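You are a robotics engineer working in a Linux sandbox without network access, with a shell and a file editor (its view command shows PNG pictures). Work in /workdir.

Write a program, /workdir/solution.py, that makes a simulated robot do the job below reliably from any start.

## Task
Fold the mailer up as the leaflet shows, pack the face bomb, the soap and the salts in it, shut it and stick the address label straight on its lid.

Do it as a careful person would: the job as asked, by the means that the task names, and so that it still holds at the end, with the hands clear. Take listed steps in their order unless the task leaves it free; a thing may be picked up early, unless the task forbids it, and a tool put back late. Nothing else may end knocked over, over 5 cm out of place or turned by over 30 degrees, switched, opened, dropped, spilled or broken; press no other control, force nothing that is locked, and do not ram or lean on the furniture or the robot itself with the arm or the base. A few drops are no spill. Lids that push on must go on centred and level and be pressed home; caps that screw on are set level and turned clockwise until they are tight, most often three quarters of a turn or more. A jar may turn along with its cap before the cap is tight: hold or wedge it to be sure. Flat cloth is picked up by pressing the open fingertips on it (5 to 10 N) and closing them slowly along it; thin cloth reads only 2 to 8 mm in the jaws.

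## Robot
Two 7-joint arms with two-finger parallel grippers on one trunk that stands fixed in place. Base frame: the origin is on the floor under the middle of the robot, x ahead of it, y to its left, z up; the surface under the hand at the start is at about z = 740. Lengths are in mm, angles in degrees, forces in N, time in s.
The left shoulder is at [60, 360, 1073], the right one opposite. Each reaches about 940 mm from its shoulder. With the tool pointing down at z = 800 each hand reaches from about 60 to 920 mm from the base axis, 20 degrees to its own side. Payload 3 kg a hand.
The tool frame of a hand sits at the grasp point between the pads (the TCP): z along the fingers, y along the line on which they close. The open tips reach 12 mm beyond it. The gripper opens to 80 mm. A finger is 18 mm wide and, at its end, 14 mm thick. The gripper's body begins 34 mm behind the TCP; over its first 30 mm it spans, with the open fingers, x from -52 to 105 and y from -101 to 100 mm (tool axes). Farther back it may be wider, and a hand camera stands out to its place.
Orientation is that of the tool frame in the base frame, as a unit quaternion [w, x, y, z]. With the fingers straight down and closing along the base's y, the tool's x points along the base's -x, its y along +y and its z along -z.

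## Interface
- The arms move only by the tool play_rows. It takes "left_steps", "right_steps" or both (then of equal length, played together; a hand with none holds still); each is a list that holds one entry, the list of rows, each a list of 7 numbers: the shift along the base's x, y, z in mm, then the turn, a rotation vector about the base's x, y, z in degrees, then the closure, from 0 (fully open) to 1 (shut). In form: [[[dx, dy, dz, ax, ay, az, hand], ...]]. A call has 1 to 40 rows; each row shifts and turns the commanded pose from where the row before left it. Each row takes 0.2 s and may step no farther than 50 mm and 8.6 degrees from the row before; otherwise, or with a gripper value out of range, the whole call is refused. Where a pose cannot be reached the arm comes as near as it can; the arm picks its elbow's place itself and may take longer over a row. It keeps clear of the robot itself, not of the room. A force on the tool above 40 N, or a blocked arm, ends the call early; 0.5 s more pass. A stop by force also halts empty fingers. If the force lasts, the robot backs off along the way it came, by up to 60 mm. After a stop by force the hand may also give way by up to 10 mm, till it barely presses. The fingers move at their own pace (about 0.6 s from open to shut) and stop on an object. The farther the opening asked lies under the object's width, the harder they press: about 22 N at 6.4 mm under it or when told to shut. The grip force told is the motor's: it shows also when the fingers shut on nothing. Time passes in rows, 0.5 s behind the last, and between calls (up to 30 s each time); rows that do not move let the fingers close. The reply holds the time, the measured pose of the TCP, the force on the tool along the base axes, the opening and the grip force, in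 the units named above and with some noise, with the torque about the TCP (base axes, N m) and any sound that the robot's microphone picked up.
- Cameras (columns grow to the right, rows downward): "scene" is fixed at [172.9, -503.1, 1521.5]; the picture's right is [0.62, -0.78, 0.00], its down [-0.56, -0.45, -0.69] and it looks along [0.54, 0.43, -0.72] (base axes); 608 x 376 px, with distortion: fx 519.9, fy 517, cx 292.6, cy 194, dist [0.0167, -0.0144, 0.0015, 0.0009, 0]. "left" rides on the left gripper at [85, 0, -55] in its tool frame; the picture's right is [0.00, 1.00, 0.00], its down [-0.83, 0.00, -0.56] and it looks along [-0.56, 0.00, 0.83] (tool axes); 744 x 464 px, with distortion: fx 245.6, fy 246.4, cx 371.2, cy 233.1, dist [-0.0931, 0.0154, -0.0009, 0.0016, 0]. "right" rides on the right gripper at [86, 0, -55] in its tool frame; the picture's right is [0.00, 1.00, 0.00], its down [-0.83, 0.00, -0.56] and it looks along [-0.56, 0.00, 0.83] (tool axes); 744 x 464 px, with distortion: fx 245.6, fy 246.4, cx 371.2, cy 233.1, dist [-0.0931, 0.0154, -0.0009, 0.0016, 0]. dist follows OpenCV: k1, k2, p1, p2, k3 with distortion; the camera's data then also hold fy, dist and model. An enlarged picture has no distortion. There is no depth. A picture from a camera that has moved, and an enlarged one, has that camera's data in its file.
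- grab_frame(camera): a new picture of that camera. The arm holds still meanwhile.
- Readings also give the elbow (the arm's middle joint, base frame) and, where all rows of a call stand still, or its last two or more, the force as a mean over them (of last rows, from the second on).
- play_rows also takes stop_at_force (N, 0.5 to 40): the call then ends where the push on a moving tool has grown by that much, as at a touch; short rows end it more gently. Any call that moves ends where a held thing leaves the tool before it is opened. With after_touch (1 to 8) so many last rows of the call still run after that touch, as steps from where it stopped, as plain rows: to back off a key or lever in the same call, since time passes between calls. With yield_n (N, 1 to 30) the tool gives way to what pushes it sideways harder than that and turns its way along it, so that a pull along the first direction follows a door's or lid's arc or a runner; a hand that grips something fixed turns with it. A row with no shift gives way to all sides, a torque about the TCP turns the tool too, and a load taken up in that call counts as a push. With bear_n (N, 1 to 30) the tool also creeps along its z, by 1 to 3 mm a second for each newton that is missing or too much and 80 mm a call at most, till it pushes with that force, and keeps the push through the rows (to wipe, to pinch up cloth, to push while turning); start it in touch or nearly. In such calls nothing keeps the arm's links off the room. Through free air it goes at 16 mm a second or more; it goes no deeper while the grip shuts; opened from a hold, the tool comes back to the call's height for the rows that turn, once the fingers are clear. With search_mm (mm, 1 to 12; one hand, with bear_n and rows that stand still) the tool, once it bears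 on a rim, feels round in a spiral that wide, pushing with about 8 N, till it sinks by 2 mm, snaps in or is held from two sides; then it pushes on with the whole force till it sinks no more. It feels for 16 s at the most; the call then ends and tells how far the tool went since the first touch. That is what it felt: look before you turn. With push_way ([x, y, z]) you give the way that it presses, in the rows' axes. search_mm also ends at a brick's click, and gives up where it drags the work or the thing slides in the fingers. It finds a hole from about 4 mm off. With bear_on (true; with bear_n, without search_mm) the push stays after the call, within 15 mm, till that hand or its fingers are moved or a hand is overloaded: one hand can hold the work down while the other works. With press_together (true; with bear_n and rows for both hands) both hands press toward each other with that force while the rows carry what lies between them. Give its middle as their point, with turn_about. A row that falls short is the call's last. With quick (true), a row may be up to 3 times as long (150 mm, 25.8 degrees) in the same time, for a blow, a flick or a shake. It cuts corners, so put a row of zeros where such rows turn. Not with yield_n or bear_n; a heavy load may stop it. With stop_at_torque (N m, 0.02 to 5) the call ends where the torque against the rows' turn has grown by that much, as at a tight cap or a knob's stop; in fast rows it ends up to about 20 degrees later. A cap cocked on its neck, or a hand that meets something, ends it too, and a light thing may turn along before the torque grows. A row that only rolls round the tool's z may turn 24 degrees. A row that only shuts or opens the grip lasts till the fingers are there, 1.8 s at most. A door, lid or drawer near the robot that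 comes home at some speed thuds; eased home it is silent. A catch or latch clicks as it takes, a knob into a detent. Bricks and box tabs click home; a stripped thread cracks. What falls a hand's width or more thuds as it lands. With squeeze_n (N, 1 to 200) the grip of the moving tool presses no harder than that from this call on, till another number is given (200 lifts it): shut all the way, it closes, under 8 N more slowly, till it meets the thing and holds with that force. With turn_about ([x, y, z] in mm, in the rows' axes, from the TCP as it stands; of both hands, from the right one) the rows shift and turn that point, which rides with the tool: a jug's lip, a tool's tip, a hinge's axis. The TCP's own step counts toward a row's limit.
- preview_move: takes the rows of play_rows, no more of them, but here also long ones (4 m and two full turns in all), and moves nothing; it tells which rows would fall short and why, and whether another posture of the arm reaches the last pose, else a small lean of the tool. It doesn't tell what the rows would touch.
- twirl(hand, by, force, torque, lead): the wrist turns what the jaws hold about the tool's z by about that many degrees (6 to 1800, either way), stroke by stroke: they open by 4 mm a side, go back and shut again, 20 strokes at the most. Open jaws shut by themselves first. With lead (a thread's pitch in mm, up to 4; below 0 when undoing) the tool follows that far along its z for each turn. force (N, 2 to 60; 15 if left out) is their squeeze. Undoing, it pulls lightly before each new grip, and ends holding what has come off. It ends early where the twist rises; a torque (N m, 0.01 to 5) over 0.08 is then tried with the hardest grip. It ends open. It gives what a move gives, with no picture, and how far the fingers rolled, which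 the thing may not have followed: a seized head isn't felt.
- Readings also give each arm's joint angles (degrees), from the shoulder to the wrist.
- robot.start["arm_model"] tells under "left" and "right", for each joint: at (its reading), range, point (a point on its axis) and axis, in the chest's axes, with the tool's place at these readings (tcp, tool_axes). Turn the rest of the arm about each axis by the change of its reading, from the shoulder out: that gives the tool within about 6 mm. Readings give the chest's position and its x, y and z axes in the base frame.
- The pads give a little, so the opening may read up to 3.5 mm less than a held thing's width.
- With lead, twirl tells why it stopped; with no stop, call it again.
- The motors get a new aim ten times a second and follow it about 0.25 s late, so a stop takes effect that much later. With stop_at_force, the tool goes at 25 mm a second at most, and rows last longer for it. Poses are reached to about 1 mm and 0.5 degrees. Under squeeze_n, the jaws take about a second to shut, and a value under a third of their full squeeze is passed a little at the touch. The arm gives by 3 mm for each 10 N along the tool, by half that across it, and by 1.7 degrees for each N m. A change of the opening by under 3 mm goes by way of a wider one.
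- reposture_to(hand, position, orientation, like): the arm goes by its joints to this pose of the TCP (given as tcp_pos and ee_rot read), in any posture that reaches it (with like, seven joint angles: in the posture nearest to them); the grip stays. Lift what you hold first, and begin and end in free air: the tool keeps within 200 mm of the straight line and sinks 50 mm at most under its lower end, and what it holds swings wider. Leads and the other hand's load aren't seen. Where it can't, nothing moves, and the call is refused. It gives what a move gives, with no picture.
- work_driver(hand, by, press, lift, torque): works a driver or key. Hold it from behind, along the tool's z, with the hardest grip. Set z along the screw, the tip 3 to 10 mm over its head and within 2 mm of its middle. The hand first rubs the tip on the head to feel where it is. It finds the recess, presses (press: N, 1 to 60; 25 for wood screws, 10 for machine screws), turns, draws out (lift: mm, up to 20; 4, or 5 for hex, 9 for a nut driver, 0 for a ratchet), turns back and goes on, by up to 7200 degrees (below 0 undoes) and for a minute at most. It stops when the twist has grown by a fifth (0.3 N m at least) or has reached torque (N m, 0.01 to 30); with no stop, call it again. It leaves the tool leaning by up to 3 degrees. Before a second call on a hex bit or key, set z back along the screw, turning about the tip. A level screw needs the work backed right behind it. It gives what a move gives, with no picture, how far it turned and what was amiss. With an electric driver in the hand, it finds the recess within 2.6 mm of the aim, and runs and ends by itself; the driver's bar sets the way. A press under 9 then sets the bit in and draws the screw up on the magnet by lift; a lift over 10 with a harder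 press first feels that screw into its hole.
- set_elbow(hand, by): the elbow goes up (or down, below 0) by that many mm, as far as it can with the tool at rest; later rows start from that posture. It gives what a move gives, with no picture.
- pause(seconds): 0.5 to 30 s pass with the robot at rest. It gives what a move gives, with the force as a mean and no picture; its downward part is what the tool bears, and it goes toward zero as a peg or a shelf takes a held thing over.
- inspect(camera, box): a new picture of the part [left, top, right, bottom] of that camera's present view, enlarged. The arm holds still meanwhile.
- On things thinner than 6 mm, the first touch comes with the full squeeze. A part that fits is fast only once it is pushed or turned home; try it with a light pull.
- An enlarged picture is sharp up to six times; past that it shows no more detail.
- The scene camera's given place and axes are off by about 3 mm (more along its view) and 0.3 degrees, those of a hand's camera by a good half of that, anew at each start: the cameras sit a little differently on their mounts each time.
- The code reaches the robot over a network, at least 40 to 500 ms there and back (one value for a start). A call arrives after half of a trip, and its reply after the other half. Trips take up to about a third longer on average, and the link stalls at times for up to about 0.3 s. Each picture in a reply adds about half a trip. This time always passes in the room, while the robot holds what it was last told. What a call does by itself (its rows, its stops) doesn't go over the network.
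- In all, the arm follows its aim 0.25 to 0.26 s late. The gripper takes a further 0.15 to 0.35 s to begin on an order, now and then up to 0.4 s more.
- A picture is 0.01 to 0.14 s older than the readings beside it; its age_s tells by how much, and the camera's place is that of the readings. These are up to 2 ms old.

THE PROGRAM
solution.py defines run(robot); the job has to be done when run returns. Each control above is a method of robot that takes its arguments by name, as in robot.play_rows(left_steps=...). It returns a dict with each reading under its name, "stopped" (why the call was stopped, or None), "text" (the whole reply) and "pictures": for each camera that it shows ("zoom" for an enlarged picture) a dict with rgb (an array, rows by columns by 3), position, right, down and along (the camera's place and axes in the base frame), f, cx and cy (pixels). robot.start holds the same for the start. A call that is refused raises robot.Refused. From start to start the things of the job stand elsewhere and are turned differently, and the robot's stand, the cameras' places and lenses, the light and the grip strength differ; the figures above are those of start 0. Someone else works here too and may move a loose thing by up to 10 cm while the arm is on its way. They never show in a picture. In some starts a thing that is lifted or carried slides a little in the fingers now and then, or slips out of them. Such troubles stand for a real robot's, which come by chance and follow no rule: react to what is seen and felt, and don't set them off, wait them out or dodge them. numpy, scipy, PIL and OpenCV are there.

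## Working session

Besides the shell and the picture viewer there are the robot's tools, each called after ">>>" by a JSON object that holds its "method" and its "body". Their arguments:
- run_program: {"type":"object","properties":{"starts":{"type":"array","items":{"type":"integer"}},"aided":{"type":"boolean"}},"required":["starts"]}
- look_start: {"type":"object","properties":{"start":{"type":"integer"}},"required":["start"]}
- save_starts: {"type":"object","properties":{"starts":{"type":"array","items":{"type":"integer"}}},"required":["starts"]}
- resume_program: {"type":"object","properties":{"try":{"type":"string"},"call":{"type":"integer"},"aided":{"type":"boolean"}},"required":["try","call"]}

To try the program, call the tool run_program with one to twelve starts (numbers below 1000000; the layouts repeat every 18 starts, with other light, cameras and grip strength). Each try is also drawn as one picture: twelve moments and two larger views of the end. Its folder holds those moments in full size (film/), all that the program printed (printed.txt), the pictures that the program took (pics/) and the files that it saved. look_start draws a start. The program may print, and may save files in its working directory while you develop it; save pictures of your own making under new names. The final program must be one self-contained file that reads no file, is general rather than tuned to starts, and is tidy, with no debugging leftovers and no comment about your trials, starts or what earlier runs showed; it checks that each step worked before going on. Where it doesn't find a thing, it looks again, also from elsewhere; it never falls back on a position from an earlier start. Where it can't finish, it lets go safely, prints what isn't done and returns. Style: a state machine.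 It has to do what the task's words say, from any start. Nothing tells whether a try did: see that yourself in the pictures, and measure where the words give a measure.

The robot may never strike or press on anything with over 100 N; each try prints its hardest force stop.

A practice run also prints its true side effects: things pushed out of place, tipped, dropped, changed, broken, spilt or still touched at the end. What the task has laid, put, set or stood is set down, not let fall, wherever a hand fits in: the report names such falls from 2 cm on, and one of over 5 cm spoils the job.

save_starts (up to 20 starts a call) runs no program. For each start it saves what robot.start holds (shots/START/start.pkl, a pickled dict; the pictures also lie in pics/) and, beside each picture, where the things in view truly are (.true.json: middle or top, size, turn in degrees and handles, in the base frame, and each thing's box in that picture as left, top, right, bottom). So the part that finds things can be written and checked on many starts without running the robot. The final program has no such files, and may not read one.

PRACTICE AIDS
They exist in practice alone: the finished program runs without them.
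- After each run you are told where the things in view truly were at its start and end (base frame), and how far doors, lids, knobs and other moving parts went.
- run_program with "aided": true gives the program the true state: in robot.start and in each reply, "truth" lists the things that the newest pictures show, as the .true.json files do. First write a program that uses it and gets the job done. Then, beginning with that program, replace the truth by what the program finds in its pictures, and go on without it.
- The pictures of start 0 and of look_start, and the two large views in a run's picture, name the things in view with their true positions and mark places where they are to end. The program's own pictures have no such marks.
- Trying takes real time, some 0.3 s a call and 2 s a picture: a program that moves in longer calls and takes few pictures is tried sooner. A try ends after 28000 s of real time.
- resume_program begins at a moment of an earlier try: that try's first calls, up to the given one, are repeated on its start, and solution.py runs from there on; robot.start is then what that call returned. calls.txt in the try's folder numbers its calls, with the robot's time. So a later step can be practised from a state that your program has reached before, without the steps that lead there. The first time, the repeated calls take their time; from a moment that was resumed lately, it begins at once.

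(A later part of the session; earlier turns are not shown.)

```bash
cd /workdir; cat src/s1_geometry.py src/s2_vision.py
```

```text
"""Fold a mailer, pack three goods in it, shut it and stick the address label on its lid.

Lengths are in mm, angles in degrees, forces in N. Places on the mailer are given as (u, v, z):
from the middle of its base toward its right wall, toward its lid, and up from the table.
"""
import re
from collections import Counter, namedtuple
from copy import copy
from functools import partial
from itertools import product

import cv2
import numpy as np
from scipy.optimize import least_squares
from scipy.spatial.transform import Rotation

L, R = "left", "right"
HANDS = (L, R)
OTHER = {L: R, R: L}
SIDE = {L: -1, R: 1}
TABLE = 740.0
SHOULDER = {L: (60.0, 360.0, 1073.0), R: (60.0, -360.0, 1073.0)}
# The wrist, in tool axes, and how far from the shoulder it gets with ease.
WRIST, REACH = (0, 0, -210), 780

# Points on the end of the fingers, in tool axes. The toe is on the camera's side.
TIP, TOE, HEEL = (0, 0, 12.2), (8.7, 0, 12.2), (-8.7, 0, 12.2)
FINGER = 14.0


class Trouble(Exception):
    """A step did not go as planned. back_to names an earlier step that has to be done again."""

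    def __init__(self, message, back_to=None):
        super().__init__(message)
        self.back_to = back_to


# ------------------------------------------------------------------------------ geometry

def vec(*values):
    return np.array(values, float)


def sin(angle):
    return np.sin(np.radians(angle))


def cos(angle):
    return np.cos(np.radians(angle))


def bearing(x, y):
    return np.degrees(np.arctan2(y, x))


def wrap(angle, period=360):
    return (angle + period / 2) % period - period / 2


def unit(vectors):
    return vectors / (np.linalg.norm(vectors, axis=-1, keepdims=True) + 1e-9)


def dot(a, b):
    return (a * b).sum(-1)


X, Y, Z = np.eye(3)


def rot(axis, angle=1.0):
    return cv2.Rodrigues(np.radians(angle) * np.asarray(axis, float))[0]


def turn_between(a, b):
    """The rotation vector, in degrees, from pose a to pose b."""
    return np.degrees(Rotation.from_matrix(b.axes @ a.axes.T).as_rotvec())


def rectangle(u0, u1, v0, v1):
    return [(u0, v0), (u1, v0), (u1, v1), (u0, v1)]


class Pose(namedtuple("Pose", "place axes width")):
    """Where a hand's TCP is, how the tool is turned and how far the jaws are open."""

    def by(self, shift):
        return self._replace(place=self.place + shift)

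    def up(self, height):
        return self.by(height * Z)

    def grip(self, width):
        return self._replace(width=width)

    def turned(self, about, axis, angle):
        turn = rot(axis, angle)
        return Pose(about + turn @ (self.place - about), turn @ self.axes, self.width)

    def point(self, local):
        return np.asarray(local) @ self.axes.T + self.place


class Frame:
    """Level axes on the table. With side -1, all that is given in them is mirrored in u."""

    def __init__(self, x, y, yaw, side=1):
        self.origin, self.yaw, self.side = vec(x, y, TABLE), yaw, side
        self.axes = rot(Z, yaw)

    def shift(self, u, v, z=0):
        return self.axes @ vec(self.side * u, v, z)

    def point(self, u, v, z=0):
        return self.origin + self.shift(u, v, z)

    def local(self, point):
        return (point - self.origin) @ self.axes

    def near(self, other, distance, angle=180):
        return np.linalg.norm(self.origin - other.origin) <= distance and abs(wrap(self.yaw - other.yaw)) <= angle

    def __call__(self, u, v, z, head=-90, pitch=0, roll=0, width=0, at=TIP):
        """The pose that brings the tool's point `at` to (u, v, z).

        head is the side that the camera is on, counted from +u. pitch leans the wrist toward
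        the camera, roll toward the side 90 degrees anticlockwise from it.
        """
        if self.side < 0:
            head, roll, at = 180 - head, -roll, vec(1, -1, 1) * at
        axes = rot(Z, self.yaw + head) @ rot(Y, pitch) @ rot(X, 180 - roll)
        return Pose(self.point(u, v, z) - axes @ vec(*at), axes, width)


ROOM = Frame(0, 0, 0)


def hand_parts(pose):
    """The convex parts of a hand, each as points all over it."""
    wrist = [(55 * cos(a), 55 * sin(a), z) for a in range(0, 360, 45) for z in (-110, -270)]
    camera = [(x, y, z) for x, z in ((99, -49), (113, -69), (92, -83), (78, -63)) for y in (-13, 13)]
    finger = ((0, 12.2), (FINGER, 12.2), (26, -34), (0, -34))
    parts = [product((-22, 22), (-101, 101), (-34, -100)), product((-52, -30), (-17, 17), (-45, -80)), camera, wrist]
    parts += [[(x, side * (pose.width / 2 + y), z) for x in (-9, 9) for y, z in finger] for side in (-1, 1)]
    corners = [pose.point(vec(*part)) for part in parts]
    return [np.linspace(part, part[:, None], 9).reshape(-1, 3) for part in corners]


# ------------------------------------------------------------------------------ the mailer

# A panel hangs on its parent by a crease that lies `at` along `out` in the flat blank.
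Panel = namedtuple("Panel", "parent out at outline")
CARD = 3.0
LID_HINGE, LID_LENGTH, LID_TOP = vec(54, 59.5), 104.5, 60.0


def cut_blank():
    """The mailer's panels, each with its outline in the flat blank, anticlockwise."""
    def mirrored(outline, su, sv=1):
        return [(su * u, sv * v) for u, v in outline][::su * sv]

    flap = [(82.5, 216.5), (82.5, 248), (77, 262), (62.5, 268)]
    ear = [(95, 57), (141, 57), (145, 61), (144.5, 94), (119, 108), (95, 110)]
    wing = [(87, 115), (95, 116), (103, 119), (111, 125), (120, 134), (129, 147), (136, 159),
            (136, 193), (87, 210)]
    inner = [(163, -51.5), (219, -48.3), (219, 48.3), (163, 51.5)]
    panels = {"base": Panel(None, None, 0, rectangle(-98.2, 98.2, -54, 54)),
              "front wall": Panel("base", -Y, 54, rectangle(-95, 95, -112, -54)),
              "back wall": Panel("base", Y, 54, rectangle(-95, 95, 54, 112)),
              "lid": Panel("back wall", Y, 112, rectangle(-87, 87, 112, 216.5)),
              "flap": Panel("lid", Y, 216.5, flap + mirrored(flap, -1))}
    for name, side in SIDE.items():
        for part, parent, at, outline in (
                ("front ear", "front wall", 95, mirrored(ear, 1, -1)),
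                ("back ear", "back wall", 95, ear),
                ("wing", "lid", 87, wing),
                ("outer wall", "base", 98.2, rectangle(98.2, 156.2, -55.5, 55.5)),
                ("wall top", name + " outer wall", 156.2, rectangle(156.2, 163, -51.5, 51.5)),
                ("inner wall", name + " wall top", 163, inner)):
            panels[f"{name} {part}"] = Panel(parent, side * X, at, mirrored(outline, side))
    return panels


PANELS = cut_blank()
NAMES = list(PANELS)
SPOT = ("x", "y", "yaw")


def borders(outline):
    """The outward normals of a convex outline's sides, and their distances from the origin."""
    corners = vec(*outline)
    normals = unit((np.roll(corners, -1, 0) - corners) @ [[0, -1], [1, 0]])
    return normals, dot(normals, corners)


BORDERS = [borders(panel.outline) for panel in PANELS.values()]


def outside(border, points):
    """How far points lie outside a convex outline; below 0 within it."""
    return (points[..., :2] @ border[0].T - border[1]).max(-1)


def sample_rims(step=4.0):
    """Points along all cut edges and creases: panel, place, outward normal, whether it is cut."""
    rows = []
    for index, panel in enumerate(PANELS.values()):
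        corners = vec(*panel.outline)
        for a, b, normal in zip(corners, np.roll(corners, -1, 0), BORDERS[index][0]):
            count = int(np.linalg.norm(b - a) / step)
            for place in (a + (b - a) * (k + 0.5) / count for k in range(count)):
                joins = [i for i, border in enumerate(BORDERS) if outside(border, place + normal / 2) < 0]
                if not joins or joins[0] < index:
                    rows.append((index, (*place, 0), (*normal, 0), not joins))
    return [np.array(column) for column in zip(*rows)]


RIM_PANEL, RIM_PLACE, RIM_NORMAL, RIM_CUT = sample_rims()


class Mailer(dict):
    """The mailer's place (x, y, yaw) and the angle of each crease, by its panel's name.

    "rock" is how far the base has risen about its back edge, outweighed by a half-raised lid.
    """

    def __missing__(self, name):
        return 0.0

    def changed(self, values):
        return Mailer({**self, **dict(values)})

    def spot(self):
        return vec(*(self[key] for key in SPOT))

    def frame(self, hand=R):
        """Its axes, mirrored for the left hand, so that +u is on that hand's side."""
        return Frame(*self.spot(), SIDE[hand])

    def panels(self):
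        """For each panel, the turn and the shift that take it from the flat blank into the room."""
        frame = self.frame()
        rocked = frame.axes @ rot(X, -self["rock"])
        placed = {"base": (rocked, frame.point(0, 54, CARD / 2) - rocked @ Y * 54)}
        for name in NAMES[1:]:
            parent, out, at, _ = PANELS[name]
            turn, shift = placed[parent]
            folded = turn @ rot((out[1], -out[0], 0), self[name] + (name == "back wall") * self["rock"])
            placed[name] = folded, shift + (turn - folded) @ out * at
        return [np.array(column) for column in zip(*placed.values())]

    def point(self, name, u, v):
        """Where a panel's point (u, v) of the flat blank is now, in the mailer's axes."""
        turn, shift = (column[NAMES.index(name)] for column in self.panels())
        return self.frame().local(turn @ vec(u, v, 0) + shift)


# ------------------------------------------------------------------------------ seeing

class View:
    """A picture with its camera. mount corrects the camera: a shift and a turn in its own axes."""

    def __init__(self, picture, mount, hands=()):
        self.picture, self.mount = picture, mount
        self.focus = vec(picture["f"], picture.get("fy", picture["f"]))
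        self.middle = vec(picture["cx"], picture["cy"])
        self.lens = vec(*picture.get("dist", np.zeros(5)))
        rgb = cv2.GaussianBlur(np.float32(picture["rgb"]), (0, 0), 0.7)
        dull = rgb[(rgb.min(2) > 0.75 * rgb.max(2)) & (rgb.min(2) > 50)]
        cast = np.median(dull / dull.mean(1, keepdims=True), 0) if len(dull) else np.ones(3)
        self.rgb = rgb / np.float32(cast)
        red, green, blue = self.rgb.transpose(2, 0, 1)
        self.light = self.rgb.mean(2)
        self.pink = red - green + np.minimum(blue - green, 2 * (red - blue)) / 2
        self.hidden = np.zeros_like(self.light)
        for pose in hands:
            for part in hand_parts(pose):
                self.hide(part)

    def tint(self, hue, saturation):
        """From 0 to 1, how far each pixel has a colour."""
        hsv = cv2.cvtColor(self.rgb, cv2.COLOR_RGB2HSV)
        fits = (np.abs(wrap(hsv[..., 0] - hue)) < 24) & (hsv[..., 2] > 35)
        return np.clip(2.5 * hsv[..., 1] / saturation - 0.75, 0, 1) * fits

    def darker(self, share):
        """From 0 to 1, how far each pixel has less than this share of the table's light."""
        return np.clip(0.5 + 4 * (share - self.light / np.percentile(self.light, 88)), 0, 1)

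    def camera(self):
        """The camera's place, and its axes as columns."""
        axes = vec(*(self.picture[key] for key in ("right", "down", "along"))).T
        return self.picture["position"] + axes @ self.mount[:3], axes @ rot(self.mount[3:])

    def onto(self, origin, axes):
        """The view as it would be if the plane with this origin and these axes were the table."""
        view = copy(self)
        view.picture = {key: self.picture[key] @ axes for key in ("right", "down", "along")}
        view.picture["position"] = (self.picture["position"] - origin) @ axes + TABLE * Z
        return view

    def project(self, points):
        """Pixels of points; far outside the picture for those that are out of sight."""
        eye, axes = self.camera()
        local = (points - eye) @ axes
        x, y = np.moveaxis(local[..., :2] / np.maximum(local[..., 2:], 1), -1, 0)
        k1, k2, p1, p2, k3 = self.lens
        r2 = np.minimum(x * x + y * y, 6)
        radial = 1 + r2 * (k1 + r2 * (k2 + r2 * k3)) + (r2 < 6) * 2 * (p1 * y + p2 * x)
        return np.stack([x * radial + p2 * r2, y * radial + p1 * r2], -1) * self.focus + self.middle

    def hide(self, body):
        """Mark what a convex body covers as not to be trusted."""
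        eye, axes = self.camera()
        points = body[unit(body - eye) @ axes[:, 2] > 0.3]
        if len(points) and np.linalg.norm(body.mean(0) - eye) > 40:
            hull = cv2.convexHull(np.int32(self.project(points)))
            cv2.fillConvexPoly(self.hidden, hull, 1)
            cv2.polylines(self.hidden, [hull], True, 1, 7)

    @staticmethod
    def sample(image, pixels, beyond=0):
        return cv2.remap(image, np.float32(pixels), None, cv2.INTER_LINEAR, borderValue=beyond)


# How a thing looks from above at some height, within a window (half its width and length). Each
# patch is an outline and how much of the colour it has. After `period` it looks the same again.
Looks = namedtuple("Looks", "colour height window period patches")


def disc(radius):
    return [(radius * cos(a), radius * sin(a)) for a in range(0, 360, 10)]


def coloured(hue, saturation):
    return lambda view: view.tint(hue, saturation)


def slate(view):
    return np.maximum(view.tint(216, 0.15) * view.darker(0.65), view.darker(0.3))


LABEL_OUTLINE, FEEDER_OUTLINE = rectangle(-30, 30, -40, 40), rectangle(-60, 60, -17, 101)
BLANK = Looks(coloured(336, 0.23), CARD, (245, 290), 360, [(panel.outline, 1) for panel in PANELS.values()])
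FEEDER = Looks(slate, 75, (80, 120), 360, [(FEEDER_OUTLINE, 1), (LABEL_OUTLINE, 0)])
LABEL = Looks(BLANK.colour, LID_TOP, (42, 48), 180, [(rectangle(-50, 50, -50, 50), 1), (LABEL_OUTLINE, 0)])
GOODS = {"face bomb": Looks(coloured(46, 0.5), 10, (34, 34), 1, [(disc(23), 1)]),
         "soap": Looks(coloured(260, 0.27), 22, (32, 32), 1, [(disc(22), 1), (disc(16), 0.4)]),
         "salts": Looks(coloured(142, 0.25), 25, (30, 40), 180, [(rectangle(-20, 20, -30, 30), 1)])}


def locate(view, looks, near, reach, step, yaws):
    """The best match of a thing within `reach` of a place: its score, 1 at most, and its frame."""
    half = int((reach + np.hypot(*looks.window)) / step)
    ticks = np.arange(-half, half + 1) * step
    points = np.stack(np.meshgrid(ticks + near[0], ticks + near[1], TABLE + looks.height), -1)[:, :, 0]
    plan = view.sample(np.float32(looks.colour(view) * (1 - view.hidden)), view.project(points))

    corner = np.int32(vec(*looks.window) / step)
    model = np.zeros(8 * corner[::-1] + 4, np.float32)
    for outline, value in looks.patches:
        cv2.fillPoly(model, [np.int32((vec(*outline) / step + corner) * 4 + 2)], value)
    model = cv2.resize(model, None, fx=0.25, fy=0.25, interpolation=cv2.INTER_AREA)

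    def match(yaw):
        turned = cv2.warpAffine(plan, cv2.getRotationMatrix2D((half, half), float(yaw), 1), plan.shape)
        misfit, _, spot, _ = cv2.minMaxLoc(cv2.matchTemplate(turned, model, cv2.TM_SQDIFF))
        x, y, _ = Frame(*near[:2], yaw).point(*(spot + corner - half) * step)
        return 1 - misfit / (model ** 2).sum(), Frame(x, y, yaw)

    return max(map(match, yaws), key=lambda found: found[0])


def find(views, looks):
    """Roughly where a thing lies in the robot's reach, or None."""
    step, yaws = max(looks.window) ** 0.5 / 3, np.arange(0, looks.period, 6)
    score, frame = max((locate(view, looks, (620, 0), 600, step, yaws) for view in views),
                       key=lambda found: found[0])
    return frame if score > 0.25 else None


def pinpoint(view, looks, rough, turn=14):
    """Exactly where a thing lies that is seen from straight above, or None."""
    turns = np.arange(-turn, turn + 1) if looks.period > 1 else vec(0)
    score, frame = locate(view, looks, rough.origin, 20, 0.6, rough.yaw + turns)
    return frame if score > 0.25 else None


def rim_points(mailer):
    """All rim points in the room, with their outward normals and those of their panels."""
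    turns, shifts = (column[RIM_PANEL] for column in mailer.panels())
    return dot(turns, RIM_PLACE[:, None]) + shifts, dot(turns, RIM_NORMAL[:, None]), turns[:, :, 2]


def first_hit(mailer, eye, rays, margin):
    """How far each ray from the eye runs before it meets each panel; panels by rays."""
    lengths = []
    for turn, shift, border in zip(*mailer.panels(), BORDERS):
        start, way = (eye - shift) @ turn, rays @ turn
        length = -start[2] / (way[:, 2] + 1e-9)
        meets = (length > 0) & (outside(border, start + way * length[:, None]) < margin)
        lengths.append(np.where(meets, length, np.inf))
    return np.array(lengths)


Edges = namedtuple("Edges", "rim offset pixel across found")


def find_edges(view, mailer, reach):
    """Look for the rims that should show, up to `reach` pixels from where the model has them.

    A rim shows as a step in pinkness where it stands against the room. Against another panel,
    a cut edge shows as a thin line that is not pink.
    """
    eye, _ = view.camera()
    points, outward, face = rim_points(mailer)
    rays, distance = unit(points - eye), np.linalg.norm(points - eye, axis=1)
    aside = unit(np.cross(np.cross(face, outward), rays))
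    clear = [np.isinf(first_hit(mailer, eye, unit(points + way * aside - eye), 1.5).min(0)) for way in (6, -6)]
    aside[clear[1]] *= -1
    hits = first_hit(mailer, eye, rays, 2.0)
    hits[RIM_PANEL, np.arange(len(rays))] = np.inf
    facing = RIM_CUT & (dot(outward, rays) < -0.8 * np.abs(dot(face, rays)))
    step, line = clear[0] != clear[1], ~clear[0] & ~clear[1] & facing & (points[:, 2] > TABLE + 8)
    shows = (hits.min(0) > distance - 3) & (line | step)
    near_face = -np.sign(dot(face, rays))[:, None] * face
    offset = np.where(RIM_CUT[:, None], np.where(facing[:, None], -aside, near_face), aside) * step[:, None] * CARD / 2
    pixel = view.project(points + offset)
    along = unit(view.project(points + offset + np.cross(face, outward)) - pixel)
    across = along @ [[0, -1], [1, 0]]
    across *= np.sign(dot(across, view.project(points + offset + aside) - pixel))[:, None]
    rim = np.flatnonzero(shows & (view.sample(view.hidden, pixel[None], 1)[0] < 0.5))
    offset, pixel, along, across, step = (a[rim] for a in (offset, pixel, along, across, step))
    if not len(rim):
        return Edges(rim, offset, pixel, across, step)

    wide, rows = 7, np.arange(len(rim))
    shifts = np.arange(-2 * reach - wide, 2 * reach + wide + 1) / 2
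    grid = pixel[:, None] + across[:, None] * shifts[:, None]
    pink = np.mean([view.sample(view.pink, grid + k * along[:, None]) for k in (-1.5, 0, 1.5)], 0)

    def beside(k, profile=pink):
        return profile[:, wide + k:len(shifts) - wide + k]

    response = np.where(step[:, None], beside(-3) - beside(3),
                        np.minimum(beside(-wide), beside(wide)) - (beside(-1) + beside(1)) / 2)
    best = response.argmax(1)
    inner = beside(-wide)[rows, best]
    found = ((inner > 0.16 * beside(-wide, view.sample(view.light, grid))[rows, best] + 2)
             & (response[rows, best] > np.where(step, 0.4, 0.3) * inner)
             & (best > 0) & (best < 4 * reach))
    return Edges(rim, offset, pixel + across * shifts[wide + best][:, None], across, found)


def agreement(views, mailer, reach=3):
    """How much of the pictures' edges the model explains, less half of the rim points it misses."""
    edges = [find_edges(view, mailer, reach) for view in views]
    return sum(len(np.unique(e.pixel[e.found] // 3 @ (1, 1000))) - 0.5 * (~e.found).sum() for e in edges)


def share_found(views, mailer, names=NAMES):
    """The share of these panels' rims that shows where the model has it."""
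    edges = [find_edges(view, mailer, 3) for view in views]
    panels = [NAMES.index(name) for name in names]
    found = np.concatenate([e.found[np.isin(RIM_PANEL[e.rim], panels)] for e in edges])
    return found.sum() / (len(found) + 2)


def refine(views, mailer, free, mounts=(), reaches=(10, 5, 3)):
    """Fit the named values of the mailer, and the given camera mounts in place, to the views."""
    mount_spread = np.tile((2, 2, 3, 0.2, 0.2, 0.2), len(mounts))
    first = vec(*(mailer[name] for name in free))

    def misfit(values):
        for mount, new in zip(mounts, values[len(free):].reshape(-1, 6)):
            mount[:] = new
        points = rim_points(mailer.changed(zip(free, values)))[0]
        gaps = [dot(view.project(points[e.rim] + e.offset) - e.pixel, e.across)[e.found]
                for view, e in zip(views, edges)]
        return np.concatenate(gaps + [(values[:len(free)] - first) / 10, values[len(free):] / mount_spread])

    values = np.concatenate([first, *mounts])
    for reach in reaches:
        edges = [find_edges(view, mailer, reach) for view in views]
        values = least_squares(misfit, values, loss="cauchy", f_scale=reach / 4, max_nfev=12).x
        misfit(values)
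        mailer = mailer.changed(zip(free, values))
    return mailer


def shadow(view, mailer):
    """The mailer's looks from one camera: its panels as they cover the table."""
    eye, frame, patches = view.camera()[0], mailer.frame(), []
    for turn, shift, panel in zip(*mailer.panels(), PANELS.values()):
        rays = vec(*panel.outline) @ turn[:, :2].T + shift - eye
        points = eye + rays * (TABLE + 30 - eye[2]) / np.minimum(rays[:, 2:], -20)
        patches.append((frame.local(points)[:, :2], 1))
    return BLANK._replace(height=30, patches=patches)


def recognise(views, guesses, names):
    """The mailer as the views show it, with the named creases looked for at any angle.

    The first of the guesses is the most likely one.
    """
    def merit(mailer, reach=3):
        doubt = sum(min(abs(mailer[name] - guesses[0][name]) / 4, 6) for name in names)
        under_table = max(TABLE - 3 - rim_points(mailer)[0][:, 2].min(), 0)
        return agreement(views, mailer, reach) - doubt - 5 * under_table

    def search(guess):
        guess = refine(views, guess, SPOT)
        for span in (120, 12):
            for name in names:
                angles = np.clip(guess[name] + np.arange(-span, span + 1, 3), -48, 93 if name == "lid" else 123)
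                guess = max((guess.changed({name: angle}) for angle in np.unique(angles)), key=partial(merit, reach=4))
            guess = refine(views, guess, [*SPOT, *names], reaches=(7, 3))
        return guess

    found = [max(map(search, guesses), key=merit)]
    if share_found(views, found[0]) < 0.6:
        for view in views:
            guess = guesses[0]
            _, frame = locate(view, shadow(view, guess), guess.spot(), 130, 4, guess["yaw"] + np.arange(-42, 43, 3))
            found.append(search(guess.changed(zip(SPOT, (*frame.origin[:2], frame.yaw)))))
    return max(found, key=merit)
```

```bash
cd /workdir; cat src/s3_arms.py src/s4_bench.py src/s6_job.py src/d_spy.py
```

```text
# ------------------------------------------------------------------------------ moving

STIFFNESS = vec(4, 4, 2.6)
FULL_SQUEEZE = 200
ELBOW_OUT = [-75, 64, 103, 143, -66, 60, 10]


class Arms:
    """Moves the hands along ways, and keeps their commanded poses and the latest readings.

    A way is a list of poses. A number in it sets the speed, in mm/s, from there on.
    """

    def __init__(self, robot):
        self.robot, self.reading, self.clicks = robot, robot.start, 0
        self.aim = {hand: self.pose(hand) for hand in HANDS}
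        self.mounts = {camera: np.zeros(6) for camera in (L, R, "scene")}

    def pose(self, hand):
        w, x, y, z = self.reading[f"{hand}_ee_rot"]
        return Pose(vec(*self.reading[f"{hand}_tcp_pos"]), Rotation.from_quat([x, y, z, w]).as_matrix(),
                    self.reading[f"{hand}_width"])

    def force(self, hand):
        return vec(*self.reading.get(f"{hand}_mean force", self.reading[f"{hand}_force"]))

    def lag(self, hand):
        """How far the hand has fallen short of its commanded place."""
        return self.aim[hand].place - self.pose(hand).place

    def view(self, camera):
        picture = self.robot.grab_frame(camera=camera)["pictures"][camera]
        return View(picture, self.mounts[camera], [self.pose(hand) for hand in HANDS])

    def note(self, reply):
        self.reading = reply
        self.clicks += "".join(re.findall("heard:.*", reply["text"])).count("click")
        return reply

    def pause(self, seconds):
        self.note(self.robot.pause(seconds=seconds))

    def adopt(self, hand):
        """The robot has made the measured pose the commanded one."""
        self.aim[hand] = self.pose(hand).grip(self.aim[hand].width)

    def rows(self, hand, way, speed, spin):
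        """The pose at the end of each row of a way."""
        last, poses = self.aim[hand], []
        for goal in way:
            if not isinstance(goal, Pose):
                speed = goal
                continue
            shift, turn = goal.place - last.place, turn_between(last, goal)
            count = max(1, int(np.ceil(max(np.linalg.norm(shift) / speed, np.linalg.norm(turn) / spin) / 0.2)))
            poses += [Pose(last.place + shift * share, rot(turn, share) @ last.axes, goal.width)
                      for share in np.arange(1, count + 1) / count]
            last = goal
        return poses

    def steps(self, poses):
        """The robot's arguments for rows that end at these poses."""
        def step(a, b):
            return vec(*(b.place - a.place), *turn_between(a, b), np.clip(1 - b.width / 80, 0, 1)).tolist()

        return {f"{hand}_steps": [list(map(step, [self.aim[hand], *way], way))] for hand, way in poses.items()}

    def move(self, hand, *way, **options):
        return self.move_both({hand: way}, **options)

    def move_both(self, ways, speed=240, spin=42, rest=0, patience=2.0, exact=True, **options):
        """Follow the ways together, then stand for `rest` rows. False if it ended early.

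        After a jolt both hands take up their poses again and go on, as long as patience lasts.
        """
        rows = {hand: self.rows(hand, way, speed, spin) for hand, way in ways.items()}
        count, done = max(map(len, rows.values())) + rest, 0
        rows = {hand: way + way[-1:] * (count - len(way)) for hand, way in rows.items()}
        while done < count:
            part = {hand: way[done:done + 40] for hand, way in rows.items()}
            reply = self.note(self.robot.play_rows(**self.steps(part), **options))
            self.aim.update({hand: way[-1] for hand, way in part.items()})
            if reply["stopped"]:
                still = {hand: [self.aim[hand]] for hand in HANDS if hand not in ways}
                for hand in HANDS:
                    self.adopt(hand)
                if "as was asked" in reply["stopped"]:
                    return False
                row = re.search(r"row (\d+)", reply["stopped"])
                patience -= 0.25 if "held thing" in reply["stopped"] else 1.5
                if not row or patience < 0:
                    raise Trouble(reply["stopped"])
                done = max(0, done + int(row[1]) - 3)
                if still:
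                    self.move_both(still, speed=12, rest=1, patience=patience)
                self.move_both({hand: [rows[hand][done]] for hand in rows}, speed=30, patience=patience)
                continue
            short = [hand for hand in ways if f"{hand} hand out of reach" in reply["text"]]
            for hand in short:
                self.adopt(hand)
            if short and exact:
                raise Trouble(f"the {short[0]} hand cannot reach")
            if short:
                return False
            done += 40
        return True

    def press(self, hand, pose, force, brace=0):
        """Bear down at a pose, and lean sideways with `brace` against what the other hand will do."""
        self.move(hand, pose.up(4), 10, pose.up(-5), rest=2)
        for braced in (0, 1, 1, 1):
            excess = self.force(hand) - force * Z - braced * brace
            if braced and np.abs(excess).max() < 1.5:
                break
            self.move(hand, 8, self.aim[hand].by(excess / STIFFNESS), rest=2)

    def slack(self, hand):
        """The pose at which a hand would bear no load."""
        return self.aim[hand].by(self.force(hand) / STIFFNESS)

    def ease(self, hand, *way):
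        """Take the load off a hand slowly, then go on."""
        self.move(hand, 12, self.slack(hand), self.slack(hand).up(4), 240, *way)

    def back_off(self, hand, keep_grip):
        """Get a hand clear of whatever it is at: back along its fingers, then up and aside."""
        self.adopt(hand)
        if self.reading[f"{hand}_finger_force"] > 5 and self.pose(hand).width > 1.5 and not keep_grip:
            self.move(hand, self.aim[hand].grip(min(self.pose(hand).width + 16, 80)), patience=5)
        pose = self.aim[hand]
        if pose.place[2] < TABLE + 220:
            back = pose.by(-45 * pose.axes[:, 2])
            self.move(hand, 15, self.slack(hand), 60, back, patience=5, exact=False)
            clear = self.aim[hand].by((0, -70 * SIDE[hand], TABLE + 240 - self.aim[hand].place[2]))
            self.move(hand, 150, clear, patience=5, exact=False)

    def park(self, poses):
        """Take hands to poses beside the mailer, elbows out, so that the wrists stay well bent."""
        self.move_both({hand: [pose] for hand, pose in poses.items()}, exact=False)
        for hand, pose in poses.items():
            drift = np.abs(vec(*self.reading[f"{hand}_joint angles"]) - ELBOW_OUT)[[1, 4, 5]]
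            if drift.max() > 9 or not np.allclose(self.aim[hand].place, pose.place):
                x, y, z, w = Rotation.from_matrix(pose.axes).as_quat().tolist()
                reply = self.note(self.robot.reposture_to(hand=hand, position=pose.place.tolist(),
                                                          orientation=[w, x, y, z], like=ELBOW_OUT))
                self.aim[hand] = pose
                if reply["stopped"]:
                    self.adopt(hand)
                    raise Trouble(reply["stopped"])
# ------------------------------------------------------------------------------ the workbench

BLANK_MIDDLE = (0, 45)
# What the mailer and the hands keep clear of: the tray, the feeder and the far part of the table.
TRAY_BORDER = borders(rectangle(-132, 132, -59, 59))
OBSTACLE_BORDERS = (TRAY_BORDER, borders([(-30, -40), (30, -40), *FEEDER_OUTLINE[1:], FEEDER_OUTLINE[0]]),
                    borders(rectangle(868, 2000, -2000, 2000)))
OBSTACLE_HEIGHTS, MARGIN = (30, 80, 30), 18
# From where a hand looks at the mailer: u, v, z, head and pitch.
LOOKOUTS = ((150, -70, 230, -32, 12), (140, -30, 310, -40, 0))


class Bench:
    """What is known of the things on the table, which hand holds the mailer and which carries a thing."""

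    def __init__(self, robot):
        self.arms = Arms(robot)
        self.mailer = self.feeder = self.tray = None
        self.goods = {}
        self.hold, self.way_out = None, []
        self.laden, self.taken_at = None, None

    def free_hands(self):
        return [hand for hand in HANDS if not self.hold or self.hold[0] != hand]

    def scan(self, wanted):
        """Look over the table, from ever more places, until all wanted things are found."""
        views = []
        for stage in (((600, 360), (600, 160)), ((480, 260),), ((720, 260),), ((520, 480),)):
            for x, y in stage:
                self.arms.move_both({hand: [ROOM(x, -SIDE[hand] * y, 300, 180, -15)] for hand in HANDS})
                views += map(self.arms.view, HANDS)
            found = {name: find(views, looks) for name, looks in wanted.items()}
            if all(found.values()):
                return found, views
        raise Trouble("cannot find the " + ", ".join(name for name in found if not found[name]))

    def look_down(self, hand, looks, rough, head=180):
        """Find a thing exactly, with the camera as nearly above it as the arm reaches, or give None."""
        shoulder = vec(*SHOULDER[hand][:2])
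        for _ in range(3):
            out = rough.origin[:2] - shoulder - 70 * vec(cos(head), sin(head))
            x, y = shoulder + unit(out) * min(np.linalg.norm(out), 740)
            self.arms.move(hand, ROOM(x, y, looks.height + 130, head, width=80))
            found = pinpoint(self.arms.view(hand), looks, rough)
            if not found or found.near(rough, 15, 10):
                return found
            rough = found
        return None

    def look(self, *names, likely=None):
        """Look at the mailer with the free hands, and measure its place and the named creases."""
        x, y, yaw = self.mailer.spot()
        spot = np.clip((x, y, wrap(yaw)), (490, -140, -112), (590, 90, -76))
        for lookout in LOOKOUTS:
            self.arms.park({hand: Frame(*spot, SIDE[hand])(*lookout, width=0 if hand == self.laden else 80)
                            for hand in self.free_hands()})
            if self.measure(names, likely):
                return
        raise Trouble("cannot make out the mailer")

    def measure(self, names=(), likely=None):
        """Measure the mailer from where the hands are. False if the pictures do not show it well."""
        views = [self.arms.view(hand) for hand in HANDS]
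        found = recognise(views, [self.mailer.changed(likely), self.mailer] if likely else [self.mailer], names)
        if share_found(views, found) < 0.4:
            return False
        found["back wall"] += found.pop("rock", 0)
        self.mailer = found
        return True

    def expect(self, angles, *others):
        """See how the creases stand that should have these angles by now, and some others."""
        self.look(*angles, *others, likely=angles)

    def gaps(self, points, spot):
        """For each obstacle, how far some points of the mailer would be from it, were the mailer at a spot."""
        frame = Frame(*spot)
        return [outside(border, obstacle.local(some @ frame.axes.T + frame.origin))
                for obstacle, border, some in zip((self.tray, self.feeder, ROOM), OBSTACLE_BORDERS, points)]

    def crowding(self, poses=()):
        """A function of a spot (x, y, yaw): how much too near each obstacle would be.

        It counts the mailer itself and hands at these poses, which go along with the mailer.
        """
        rim = rim_points(self.mailer)[0]
        points = self.mailer.frame().local(np.vstack([rim, *(part for pose in poses for part in hand_parts(pose))]))
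        low = [points[points[:, 2] < height] for height in OBSTACLE_HEIGHTS]
        low = [some[np.unique(some[:, :2] // 8, axis=0, return_index=True)[1]] for some in low]
        return lambda spot: vec(*(np.linalg.norm(np.maximum(MARGIN - gap, 0), 6) for gap in self.gaps(low, spot)))

    def better_spot(self, hand, poses):
        """A spot in front of the robot with room and reach for a hand's poses; None if this one will do."""
        crowding, here, frame = self.crowding(poses), self.mailer.spot(), self.mailer.frame()

        def stretch(spot):
            wrists = (moved(pose, frame, Frame(*spot)).point(WRIST) for pose in poses)
            return max([0, *(np.linalg.norm(wrist - SHOULDER[hand]) - REACH for wrist in wrists)])

        def drawbacks(spot):
            x, y, yaw = spot
            nearness = np.maximum(235 - vec(*self.gaps(np.zeros((2, 3)), spot)), 0)
            return [*crowding(spot) / 2, *nearness / 15, stretch(spot) / 2,
                    (x - 545) / 10, y / 35, (yaw + 92 - 0.06 * y) / 3]

        fits = [least_squares(drawbacks, (545, y, yaw)) for y in (-100, 1, 100) for yaw in (-110, -90)]
        best = min(fits, key=lambda fit: fit.cost).x
        best[2] = here[2] + wrap(best[2] - here[2])
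        cramped = crowding(here).max() > crowding(best).max() + 8 or stretch(here) > stretch(best) + 8
        return best if cramped or np.any(np.abs(best - here) > (12, 20, 4)) else None

    def route(self, goal):
        """Spots that lead the mailer to a goal, clear of the obstacles."""
        crowding, here = self.crowding(), self.mailer.spot()
        straight = np.linspace(here, goal, int(abs(goal[2] - here[2]) / 6) + 5)

        def spots(between):
            return np.vstack([here, between.reshape(-1, 3), goal])

        def drawbacks(between):
            way = spots(between)
            middles = [(*Frame(*spot).point(*BLANK_MIDDLE)[:2], 8 * spot[2]) for spot in way]
            nearness = [np.hypot(crowding(0.6 * a + 0.4 * b), crowding(b)) for a, b in zip(way, way[1:])]
            return np.c_[np.diff(middles, axis=0) / 3, nearness].ravel()

        count = len(straight) - 2
        linked = np.kron(np.eye(count + 1, count) + np.eye(count + 1, count, -1), np.ones((6, 3)))
        return spots(least_squares(drawbacks, straight[1:-1].ravel(), jac_sparsity=linked, max_nfev=30).x)

    def pinch(self, hand, wall, poses=()):
        """Hold the mailer by its front wall or this hand's side wall, where there is room for the poses."""
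        anew = self.hold != (hand, wall)
        if anew:
            self.take_hold(hand, wall)
        goal = self.better_spot(OTHER[hand], poses)
        if goal is not None:
            self.carry(goal)
        if anew or goal is not None:
            self.look()

    def take_hold(self, hand, wall):
        if self.hold:
            self.let_go()
            self.look()
        frame = self.mailer.frame(hand)
        if wall == "front":
            grasp = frame(62, self.mailer.point("front wall", 0, -99)[1], 36, 2, 26, -4, 34)
            way = [frame(190, -70, 130, -20, 20, width=34), frame(65, -72, 100, 0, 26, -4, 34), grasp.up(40)]
        else:
            grasp = frame(95, -30, 38, -90, 25, width=44)
            way = [frame(190, -25, 120, -70, 20, width=44), grasp.up(45)]
        self.arms.move(hand, *way, 100, grasp, grasp.grip(0), 10, grasp.grip(0).up(-2), rest=2, squeeze_n=FULL_SQUEEZE)
        self.hold, self.way_out = (hand, wall), [grasp, *way[::-1]]
        self.check_hold()

    def carry(self, goal):
        frame = self.mailer.frame()
        way = [moved(self.way_out[0].grip(0), frame, Frame(*spot)) for spot in self.route(goal)]
        self.arms.move(self.hold[0], 40, *(pose.up(2) for pose in way), 10, way[-1].up(-2), spin=15, rest=2)
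        self.way_out = [moved(pose, frame, Frame(*goal)) for pose in self.way_out]
        self.mailer.update(zip(SPOT, goal))
        self.check_hold()

    def check_hold(self):
        hand, wall = self.hold
        if not 1.5 < self.arms.pose(hand).width < (6 if wall == "front" else 13):
            raise Trouble(f"the {hand} hand has no hold on the mailer")
        if self.arms.force(hand)[2] > 15:
            raise Trouble(f"the mailer has slid in the {hand} hand")

    def let_go(self):
        """End the hold on the mailer."""
        if self.hold:
            hand, (grasp, above, *away) = self.hold[0], self.way_out
            slack = self.arms.slack(hand)
            self.hold = None
            self.arms.move(hand, 10, slack, slack.grip(grasp.width), 100, above.by(slack.place - grasp.place), 240, *away)

    def pick(self, hand, squeeze=FULL_SQUEEZE):
        self.laden, self.taken_at = hand, self.arms.aim[hand].grip(0)
        self.arms.move(hand, self.taken_at, rest=1, squeeze_n=squeeze)

    def set_down(self, pose):
        """Lower the carried thing toward a pose until it bears, and open the jaws a little."""
        arms, hand = self.arms, self.laden
        arms.move(hand, 15, pose.up(-2), stop_at_force=3)
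        self.laden = None
        arms.move(hand, arms.aim[hand].grip(arms.pose(hand).width + 8), rest=1)

    def put_back(self):
        """Return the carried thing to where it was taken."""
        if hand := self.laden:
            self.arms.move(hand, self.taken_at.up(120), 80, self.taken_at.up(35))
            self.set_down(self.taken_at)
            self.arms.back_off(hand, False)


def moved(pose, old, new):
    """A pose that goes along when one frame is moved onto another."""
    return pose.turned(old.origin, Z, new.yaw - old.yaw).by(new.origin - old.origin)
# ------------------------------------------------------------------------------ the state machine

# A step's action with its arguments, and the creases that a failed attempt may leave at any angle.
Step = namedtuple("Step", "action arguments creases", defaults=((), ()))
BACK = ("back wall", "rock", "lid", "flap")
STEPS = {"survey": Step(survey),
         "place blank": Step(place_blank),
         "front crease": Step(crease_front_wall, (), ["front wall"]),
         "front wall": Step(fold_front_wall, (), ["front wall"]),
         "back crease": Step(crease_back_wall, (), BACK),
         "back wall": Step(fold_back_wall, (), BACK),
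         **{f"{hand} ears": Step(fold_ears, [hand], ["back wall", f"{hand} back ear", f"{hand} front ear"])
            for hand in (R, L)},
         **{f"{hand} wall": Step(fold_side_wall, [hand], ["back wall", "lid", *side_panels(hand)]) for hand in HANDS},
         "open lid": Step(open_lid, (), ["lid"]),
         **{name: Step(pack, [name]) for name in GOODS},
         **{f"{hand} wing": Step(fold_wing, [hand], ["lid", f"{hand} wing"]) for hand in HANDS},
         "flap": Step(fold_flap, (), ["lid", "flap"]),
         "shut lid": Step(shut_lid, (), ["lid", "flap"]),
         "peel label": Step(peel_label),
         "lay label": Step(lay_label),
         "press label": Step(press_label)}
NEXT = dict(zip(STEPS, [*list(STEPS)[1:], "done"]))
MOST_FAILURES = 5


class Job(Bench):
    """Goes through the steps. After a failure it clears the hands, looks, and tries again."""

    def __init__(self, robot):
        super().__init__(robot)
        self.state = self.pending = "survey"
        self.failures = Counter()

    def work(self):
        while self.state not in ("done", "stopped"):
            self.state = self.step()

    def step(self):
        """Do what the present state asks for, and give the next one."""
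        try:
            if self.state == "recover":
                self.clear_hands()
                if self.mailer:
                    self.look(*STEPS[self.pending].creases)
                return self.pending
            if self.state == "give up":
                names = list(STEPS)
                print("Not done:", ", ".join(names[names.index(self.pending):]))
                self.clear_hands()
                self.put_back()
                return "stopped"
            STEPS[self.state].action(self, *STEPS[self.state].arguments)
            return NEXT[self.state]
        except (Trouble, self.arms.robot.Refused) as trouble:
            print(f"{self.state}: {trouble}")
            if self.state == "give up":
                return "stopped"
            if self.state in STEPS:
                self.pending = getattr(trouble, "back_to", None) or self.state
            self.failures[self.state] += 1
            return "recover" if self.failures[self.state] < MOST_FAILURES else "give up"

    def clear_hands(self):
        """Take the working hand away, then the one that holds the mailer."""
        for hand in self.free_hands():
            self.arms.back_off(hand, hand == self.laden)
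        self.let_go()


def run(robot):
    Job(robot).work()


# ---------------------------------------------------------------- development shim
import pickle, sys, time, traceback, builtins
RESUME = None; UNTIL = None; LOG = []; STATES = []; JOB = []; COUNT = [0]
def print(*a): LOG.append({'n': COUNT[0], 'say': ' '.join(map(str, a))[:420 if a[0] == 'EXC' else 130]})
def plain(o):
    if isinstance(o, Mailer): return 'Mailer(%s)' % plain(dict(o))
    if isinstance(o, Frame): return 'Frame(%r,%r,%r,%r)' % (*map(float, o.origin[:2]), float(o.yaw), o.side)
    if isinstance(o, np.ndarray): return 'np.array(%r)' % o.tolist()
    if isinstance(o, dict): return '{' + ','.join(plain(k) + ':' + plain(v) for k, v in o.items() if k not in ('robot', 'reading', 'arms', 'failures')) + '}'
    if hasattr(o, '_fields'): return type(o).__name__ + '(' + ','.join(map(plain, o)) + ')'
    if isinstance(o, (list, tuple, set)): return type(o).__name__ + '([' + ','.join(map(plain, o)) + '])'
    return repr(o.item() if isinstance(o, np.generic) else o)
class Spy:
    def __init__(s, robot):
        s.robot, s.start, s.Refused = robot, robot.start, robot.Refused; s.keep('start', {}, robot.start)
    def keep(s, name, kw, r):
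        e = {k: v for k, v in r.items() if k not in ('pictures', 'arm_model')}
        e.update(n=COUNT[0], call=name, cpu=time.process_time(), where=[(f.name, f.lineno) for f in traceback.extract_stack()[:-2] if f.filename == plain.__code__.co_filename])
        e['pictures'] = {c: dict(p, rgb=cv2.imencode('.png', np.uint8(p['rgb']))[1].tobytes()) for c, p in (r.get('pictures') or {}).items()}
        if JOB: e['mailer'] = dict(JOB[0].mailer or {}); e['mounts'] = {c: m.copy() for c, m in JOB[0].arms.mounts.items()}
        LOG.append(e)
    def __getattr__(s, name):
        def call(**kw):
            COUNT[0] += 1; r = getattr(s.robot, name)(**kw); s.keep(name, kw, r); return r
        return call
def true_mailer(truth,m):
    T={t['name'][7:].replace('tuck ','').replace('lid wing','wing'):t for t in truth or [] if t['name'].startswith('mailer')}
    m=m.changed({n:t['now'] for n,t in T.items() if 'now' in t})
    if '' in T: m=m.changed({'x':T['']['centre'][0],'y':T['']['centre'][1],'yaw':m['yaw']+wrap(T['']['yaw']-m['yaw'])})
    piv=[n for n in T if 'pivot' in T[n] and 'ear' not in n and 'wing' not in n and (PANELS[n].parent=='base' or PANELS[n].parent in T and PANELS[PANELS[n].parent].parent in list(T)+['base'])]
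    def res(x):
        k=m.changed(zip(('x','y','yaw'),x)); Rs,ts=k.panels()
        r=[(Rs[NAMES.index(n)]@(PANELS[n].out*PANELS[n].at)+ts[NAMES.index(n)]-T[n]['pivot'])[:2] for n in piv]
        return np.concatenate(r+[(x-[m['x'],m['y'],m['yaw']])*(1 if '' in T else .01)])
    return m.changed(zip(('x','y','yaw'),least_squares(res,[m['x'],m['y'],m['yaw']]).x))

_measure = Bench.measure
def measure(job, names=(), likely=None):
    before = dict(job.mailer); ok = _measure(job, names, likely)
    if not ok: print('POOR FIT')
    LOG.append({'n': COUNT[0], 'measure': 2, 'names': names, 'before': before, 'likely': likely, 'after': dict(job.mailer)})
    return ok
Bench.measure = measure
class Enough(BaseException): pass
def run(robot):
    if RESUME: COUNT[0] = RESUME['n']
    job = Job(Spy(robot)); JOB.append(job); step = job.step
    def logged():
        STATES.append({'n': COUNT[0], 'state': job.state, 'job': plain(job.__dict__), 'arms': plain(job.arms.__dict__)}); print('==', job.state)
        if job.state == UNTIL: raise Enough()
        return step()
    if RESUME: job.__dict__.update(eval(RESUME['job'])); job.arms.__dict__.update(eval(RESUME['arms']))
    Job.step = lambda s: logged()
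    try: trial(job) if 'trial' in globals() else job.work()
    except Enough: pass
    except Exception as x: print('EXC', repr(x)[:200], [f.name + ':%d' % f.lineno for f in traceback.extract_tb(x.__traceback__)][3:])
    finally: pickle.dump({'log': LOG, 'states': STATES}, open('S.pkl', 'wb'))
```

```bash
cd /workdir; cat src/tv.py src/tl.py src/t7.py log lg ed.py; ls runs | tail -20; ls runs/077_start110 | head -20
```

```text
"""dev helpers for vision tests"""
import pickle,glob,time
for f in('s1_geometry','s2_vision'): exec(open('/workdir/src/%s.py'%f).read())
np.set_printoptions(precision=1,suppress=True,linewidth=170)
exec(open('/workdir/src/d_truth.py').read())
def pose_of(r,h):
    q=r[h+'_ee_rot']; return Pose(vec(*r[h+'_tcp_pos']),Rotation.from_quat([*q[1:],q[0]]).as_matrix(),r[h+'_width'])
def draw(view,m,reach=3,sc=1.5):
    im=cv2.resize(view.picture['rgb'][...,::-1],None,fx=sc,fy=sc,interpolation=cv2.INTER_CUBIC)
    hid=cv2.resize(view.hidden,None,fx=sc,fy=sc)>.5; im[hid]=im[hid]*.7+vec(60,0,0)
    e=find_edges(view,m,reach); P=view.project(rim_points(m)[0][e.rim]+e.offset)
    for p,ok in zip(P,e.found): cv2.circle(im,tuple(np.int32(((p+.5)*sc-.5)*16)),20,(0,255,0) if ok else (255,0,0),-1,cv2.LINE_AA,4)
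    return im
def sheet(ims,cols,name='/workdir/pics/m.png'):
    h=max(i.shape[0] for i in ims); w=max(i.shape[1] for i in ims); out=np.zeros((h*-(-len(ims)//cols),w*cols,3),np.uint8)
    for k,i in enumerate(ims): out[k//cols*h:k//cols*h+i.shape[0],k%cols*w:k%cols*w+i.shape[1]]=i
    cv2.imwrite(name,out)
def load(run):
    d=sorted(glob.glob('/workdir/runs/'+(f'{int(run):03d}_*' if '_' not in str(run) else '%03d_start%s'%(int(run.split('_')[0]),run.split('_')[1]))))[0]
    return pickle.load(open(d+'/S.pkl','rb'))['log']
def views_of(log,mounts=True):
    """call number -> (camera, view, entry)"""
    out={}
    for e in log:
        if 'left_tcp_pos' in e: last=e
        if e.get('call') in('grab_frame','inspect'):
            for c,p in e['pictures'].items():
                out[e['n']]=(c,lambda p=p,c=c,e=e,last=last:View(dict(p,rgb=cv2.imdecode(np.frombuffer(p['rgb'],np.uint8),1)),e['mounts'].get(c,np.zeros(6)).copy()*mounts,[pose_of(last,h) for h in HANDS]),e)
    return out
def things(log,upto=1e9):
    return {t['name']:t for e in log if e['n']<=upto for t in e.get('truth') or []}
"""tl RUN CALL... : re-run recognise on a look and draw it"""
import sys
from tv import *
ims=[]
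for a in sys.argv[1:]:
    if '_' in a: log=load(a); V=views_of(log); continue
    e=[e for e in log if 'measure' in e and e['n']>=int(a)][0]; vs=[V[n][1]() for n in range(e['n']-e['measure']+1,e['n']+1)]
    m=recognise(vs,[Mailer(e['before']).changed(e['likely'])]*1+[Mailer(e['before'])] if e.get('likely') else [Mailer(e['before'])],e['names']); T=true_mailer(list(things(log,e['n']).values()),Mailer(e['before']))
    print(e['n'],{n:(round(m[n]),round(T[n])) for n in e['names']},'share %.2f'%share_found(vs,m),agreement(vs,m),agreement(vs,T))
    ims+=[draw(v,m,sc=1.3)[:540,170:800] for v in vs]
sheet(ims,2)
import sys
from tv import *
prev={}
for e in load(sys.argv[1]):
    for t in e.get('truth') or []:
        if t['name'] in(*GOODS,'order pan','address label'):
            c=vec(*t.get('centre',t.get('top',[0,0,0])))
            if t['name'] in prev and np.abs(c-prev[t['name']]).max()>2: print(e['n'],t['name'],c,t.get('yaw'),end='; '); prev[t['name']]=c
            prev.setdefault(t['name'],c)
#!/usr/bin/env python3
"""log RUN[_START] [from [to]] : calls of a run.  log RUN s : summaries of all its starts"""
import sys; sys.path.insert(0,'/workdir/src')
from tv import *
SH={'rock':'rock','front wall':'F','back wall':'B','lid':'lid','flap':'flap'}
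for k in HANDS:
    for a,b in(('front ear','fe'),('back ear','be'),('wing','wg'),('outer wall','o'),('wall top','t'),('inner wall','i')): SH[k+' '+a]=b+k[0].upper()
f=lambda a,d=0:'('+','.join('%.*f'%(d,x+0) for x in a)+')'
def show(log,a,b,brief):
    m=None; fresh={}; seen={}; fr=ROOM; prev={}; line=''; clock=0
    for e in log:
        on=a<=e['n']<=b; clock=e.get('clock',clock)
        if 'say' in e:
            if brief and e['say'][:2]=='==': print('|%s@%d'%(e['say'][3:],e['n']),end=' ')
            elif on: print('!%d'%e['n'],re.sub(r' \(the readings.*','',e['say']),end=' ' if brief else '\n')
            continue
        if 'measure' in e:
            if on and 'after' in e and m:
                k=Mailer(e['after']); d=vec(k['x']-m['x'],k['y']-m['y'],wrap(k['yaw']-m['yaw'])); aided='truth' in log[0]
                if brief: print(' '.join('%s=%.0f'%(SH[n],k[n])+('(true %.0f)'%m[n] if aided and abs(k[n]-m[n])>4 and e['n']-fresh.get(n,0)<3 else '?' if aided and e['n']-fresh.get(n,0)>=3 else '') for n in e['names']),f(d) if aided and np.abs(d).max()>2 else '',end=';')
                else: print('   seen',f([k['x'],k['y'],k['yaw']]),f(d,1),' '.join('%s=%.0f'%(SH[n],k[n]) for n in e['names']))
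            continue
        if e.get('mailer'): fr=Mailer(e['mailer']).frame(); m=m or Mailer(e['mailer'])
        o=''
        for t in e.get('truth') or []: fresh[t['name'][7:].replace('tuck ','').replace('lid wing','wing')]=e['n']
        if m and e.get('truth') and (not brief or e['call']=='grab_frame' or 'park' in dict(e['where'])):
            m=true_mailer(e['truth'],m); d=vec(*fr.local(m.frame().origin)[:2],wrap(m['yaw']-fr.yaw))
            o=('M'+f(d)+' ' if np.abs(d).max()>1.5 else '')+' '.join('%s=%.0f'%(SH[n],m[n]) for n in SH if abs(m[n]-seen.get(n,0))>2.5 and not seen.update({n:m[n]}))
        hs=''
        if 'left_tcp_pos' in e:
            for h in HANDS:
                p=fr.local(pose_of(e,h).point(TIP)); F=vec(*e.get(h+'_mean force',e[h+'_force']))@fr.axes; x=vec(*p,*F,e[h+'_width'])
                if np.abs(x-prev.get(h,0)).max()>2.5: hs+=h[0].upper()+f(p[:2])[:-1]+(',%.1f)' if p[2]<5 else ',%.0f)')%p[2]+(f(F) if np.abs(F).max()>1.8 else '')+('w%.0f'%x[6] if x[6]>.8 else '')+' '; prev[h]=x
        extra=' '.join(l[:130] for l in e['text'].split('\n') if l.startswith(('heard','stopped')) and 'as was asked' not in l or 'of reach' in l or 'fall short' in l)
        extra=re.sub(r' \(the readings are from after the stop\)|; the comm.*|the force on the tool passed its ','',extra)
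        extra=re.sub(r'stopped in row . .*the held thing left the tool','',extra)
        extra=re.sub(r'stopped in row (\d+) \((.)\w+ hand\): limit at 40 N',r'JOLT \2 r\1',extra).replace('hand out of reach, approached as far as the arm can','').replace('heard: ','')
        if brief:
            if extra: print('[%d %s]'%(e['n'],extra),end=' ')
        elif on and (hs or o or extra): print(e['n'],'%s:%d'%[w for w in e['where'] if w[0] not in('move','move_both','view','<listcomp>','pause')][-1],hs+o,extra)
    print('t=%.0f cpu=%.0f'%(clock,[e['cpu'] for e in log if 'cpu' in e][-1]-log[0]['cpu']))
if sys.argv[2:]==['s']:
    for d in sorted(glob.glob('/workdir/runs/%03d_*/S.pkl'%int(sys.argv[1]))): print('>>',d.split('/')[-2]); show(pickle.load(open(d,'rb'))['log'],0,1e9,True)
else: show(load(sys.argv[1]),*[*map(int,sys.argv[2:]),*[0,1e9][len(sys.argv)-2:]],False)
#!/bin/bash
/workdir/log "$@" | grep -v -e look: -e park: -e '^t=' | sed -E 's/^([0-9]+) [a-z_]*_?([a-z]{4}):[0-9]+/\1 \2/; s/ +$//' | cut -c1-140
import glob
def sub(old,new,count=1):
    hits=[f for f in glob.glob('/workdir/src/s[0-9]*.py') if old in open(f).read()]
    assert len(hits)==1 and (count==0 or open(hits[0]).read().count(old)==count),(old[:70],hits)
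    s=open(hits[0]).read().replace(old,new); open(hits[0],'w').write(s)
def between(a,b,new):
    """replace from the start of a up to the start of b (or the file's end)"""
    hits=[f for f in glob.glob('/workdir/src/s[0-9]*.py') if a in open(f).read()]; assert len(hits)==1,(a,hits)
    s=open(hits[0]).read(); assert s.count(a)==1,a; i=s.index(a); j=s.index(b,i+1) if b else len(s); open(hits[0],'w').write(s[:i]+new+s[j:])
071_start109
072_start102
073_start103
074_start103
074_start104
074_start105
074_start109
075_start105
076_start103
076_start105
076_start106
076_start107
077_start110
077_start111
077_start112
077_start113
077_start114
077_start115
077_start116
077_start117
S.pkl
calls.txt
film
film.png
pics
printed.txt
solution.py
```

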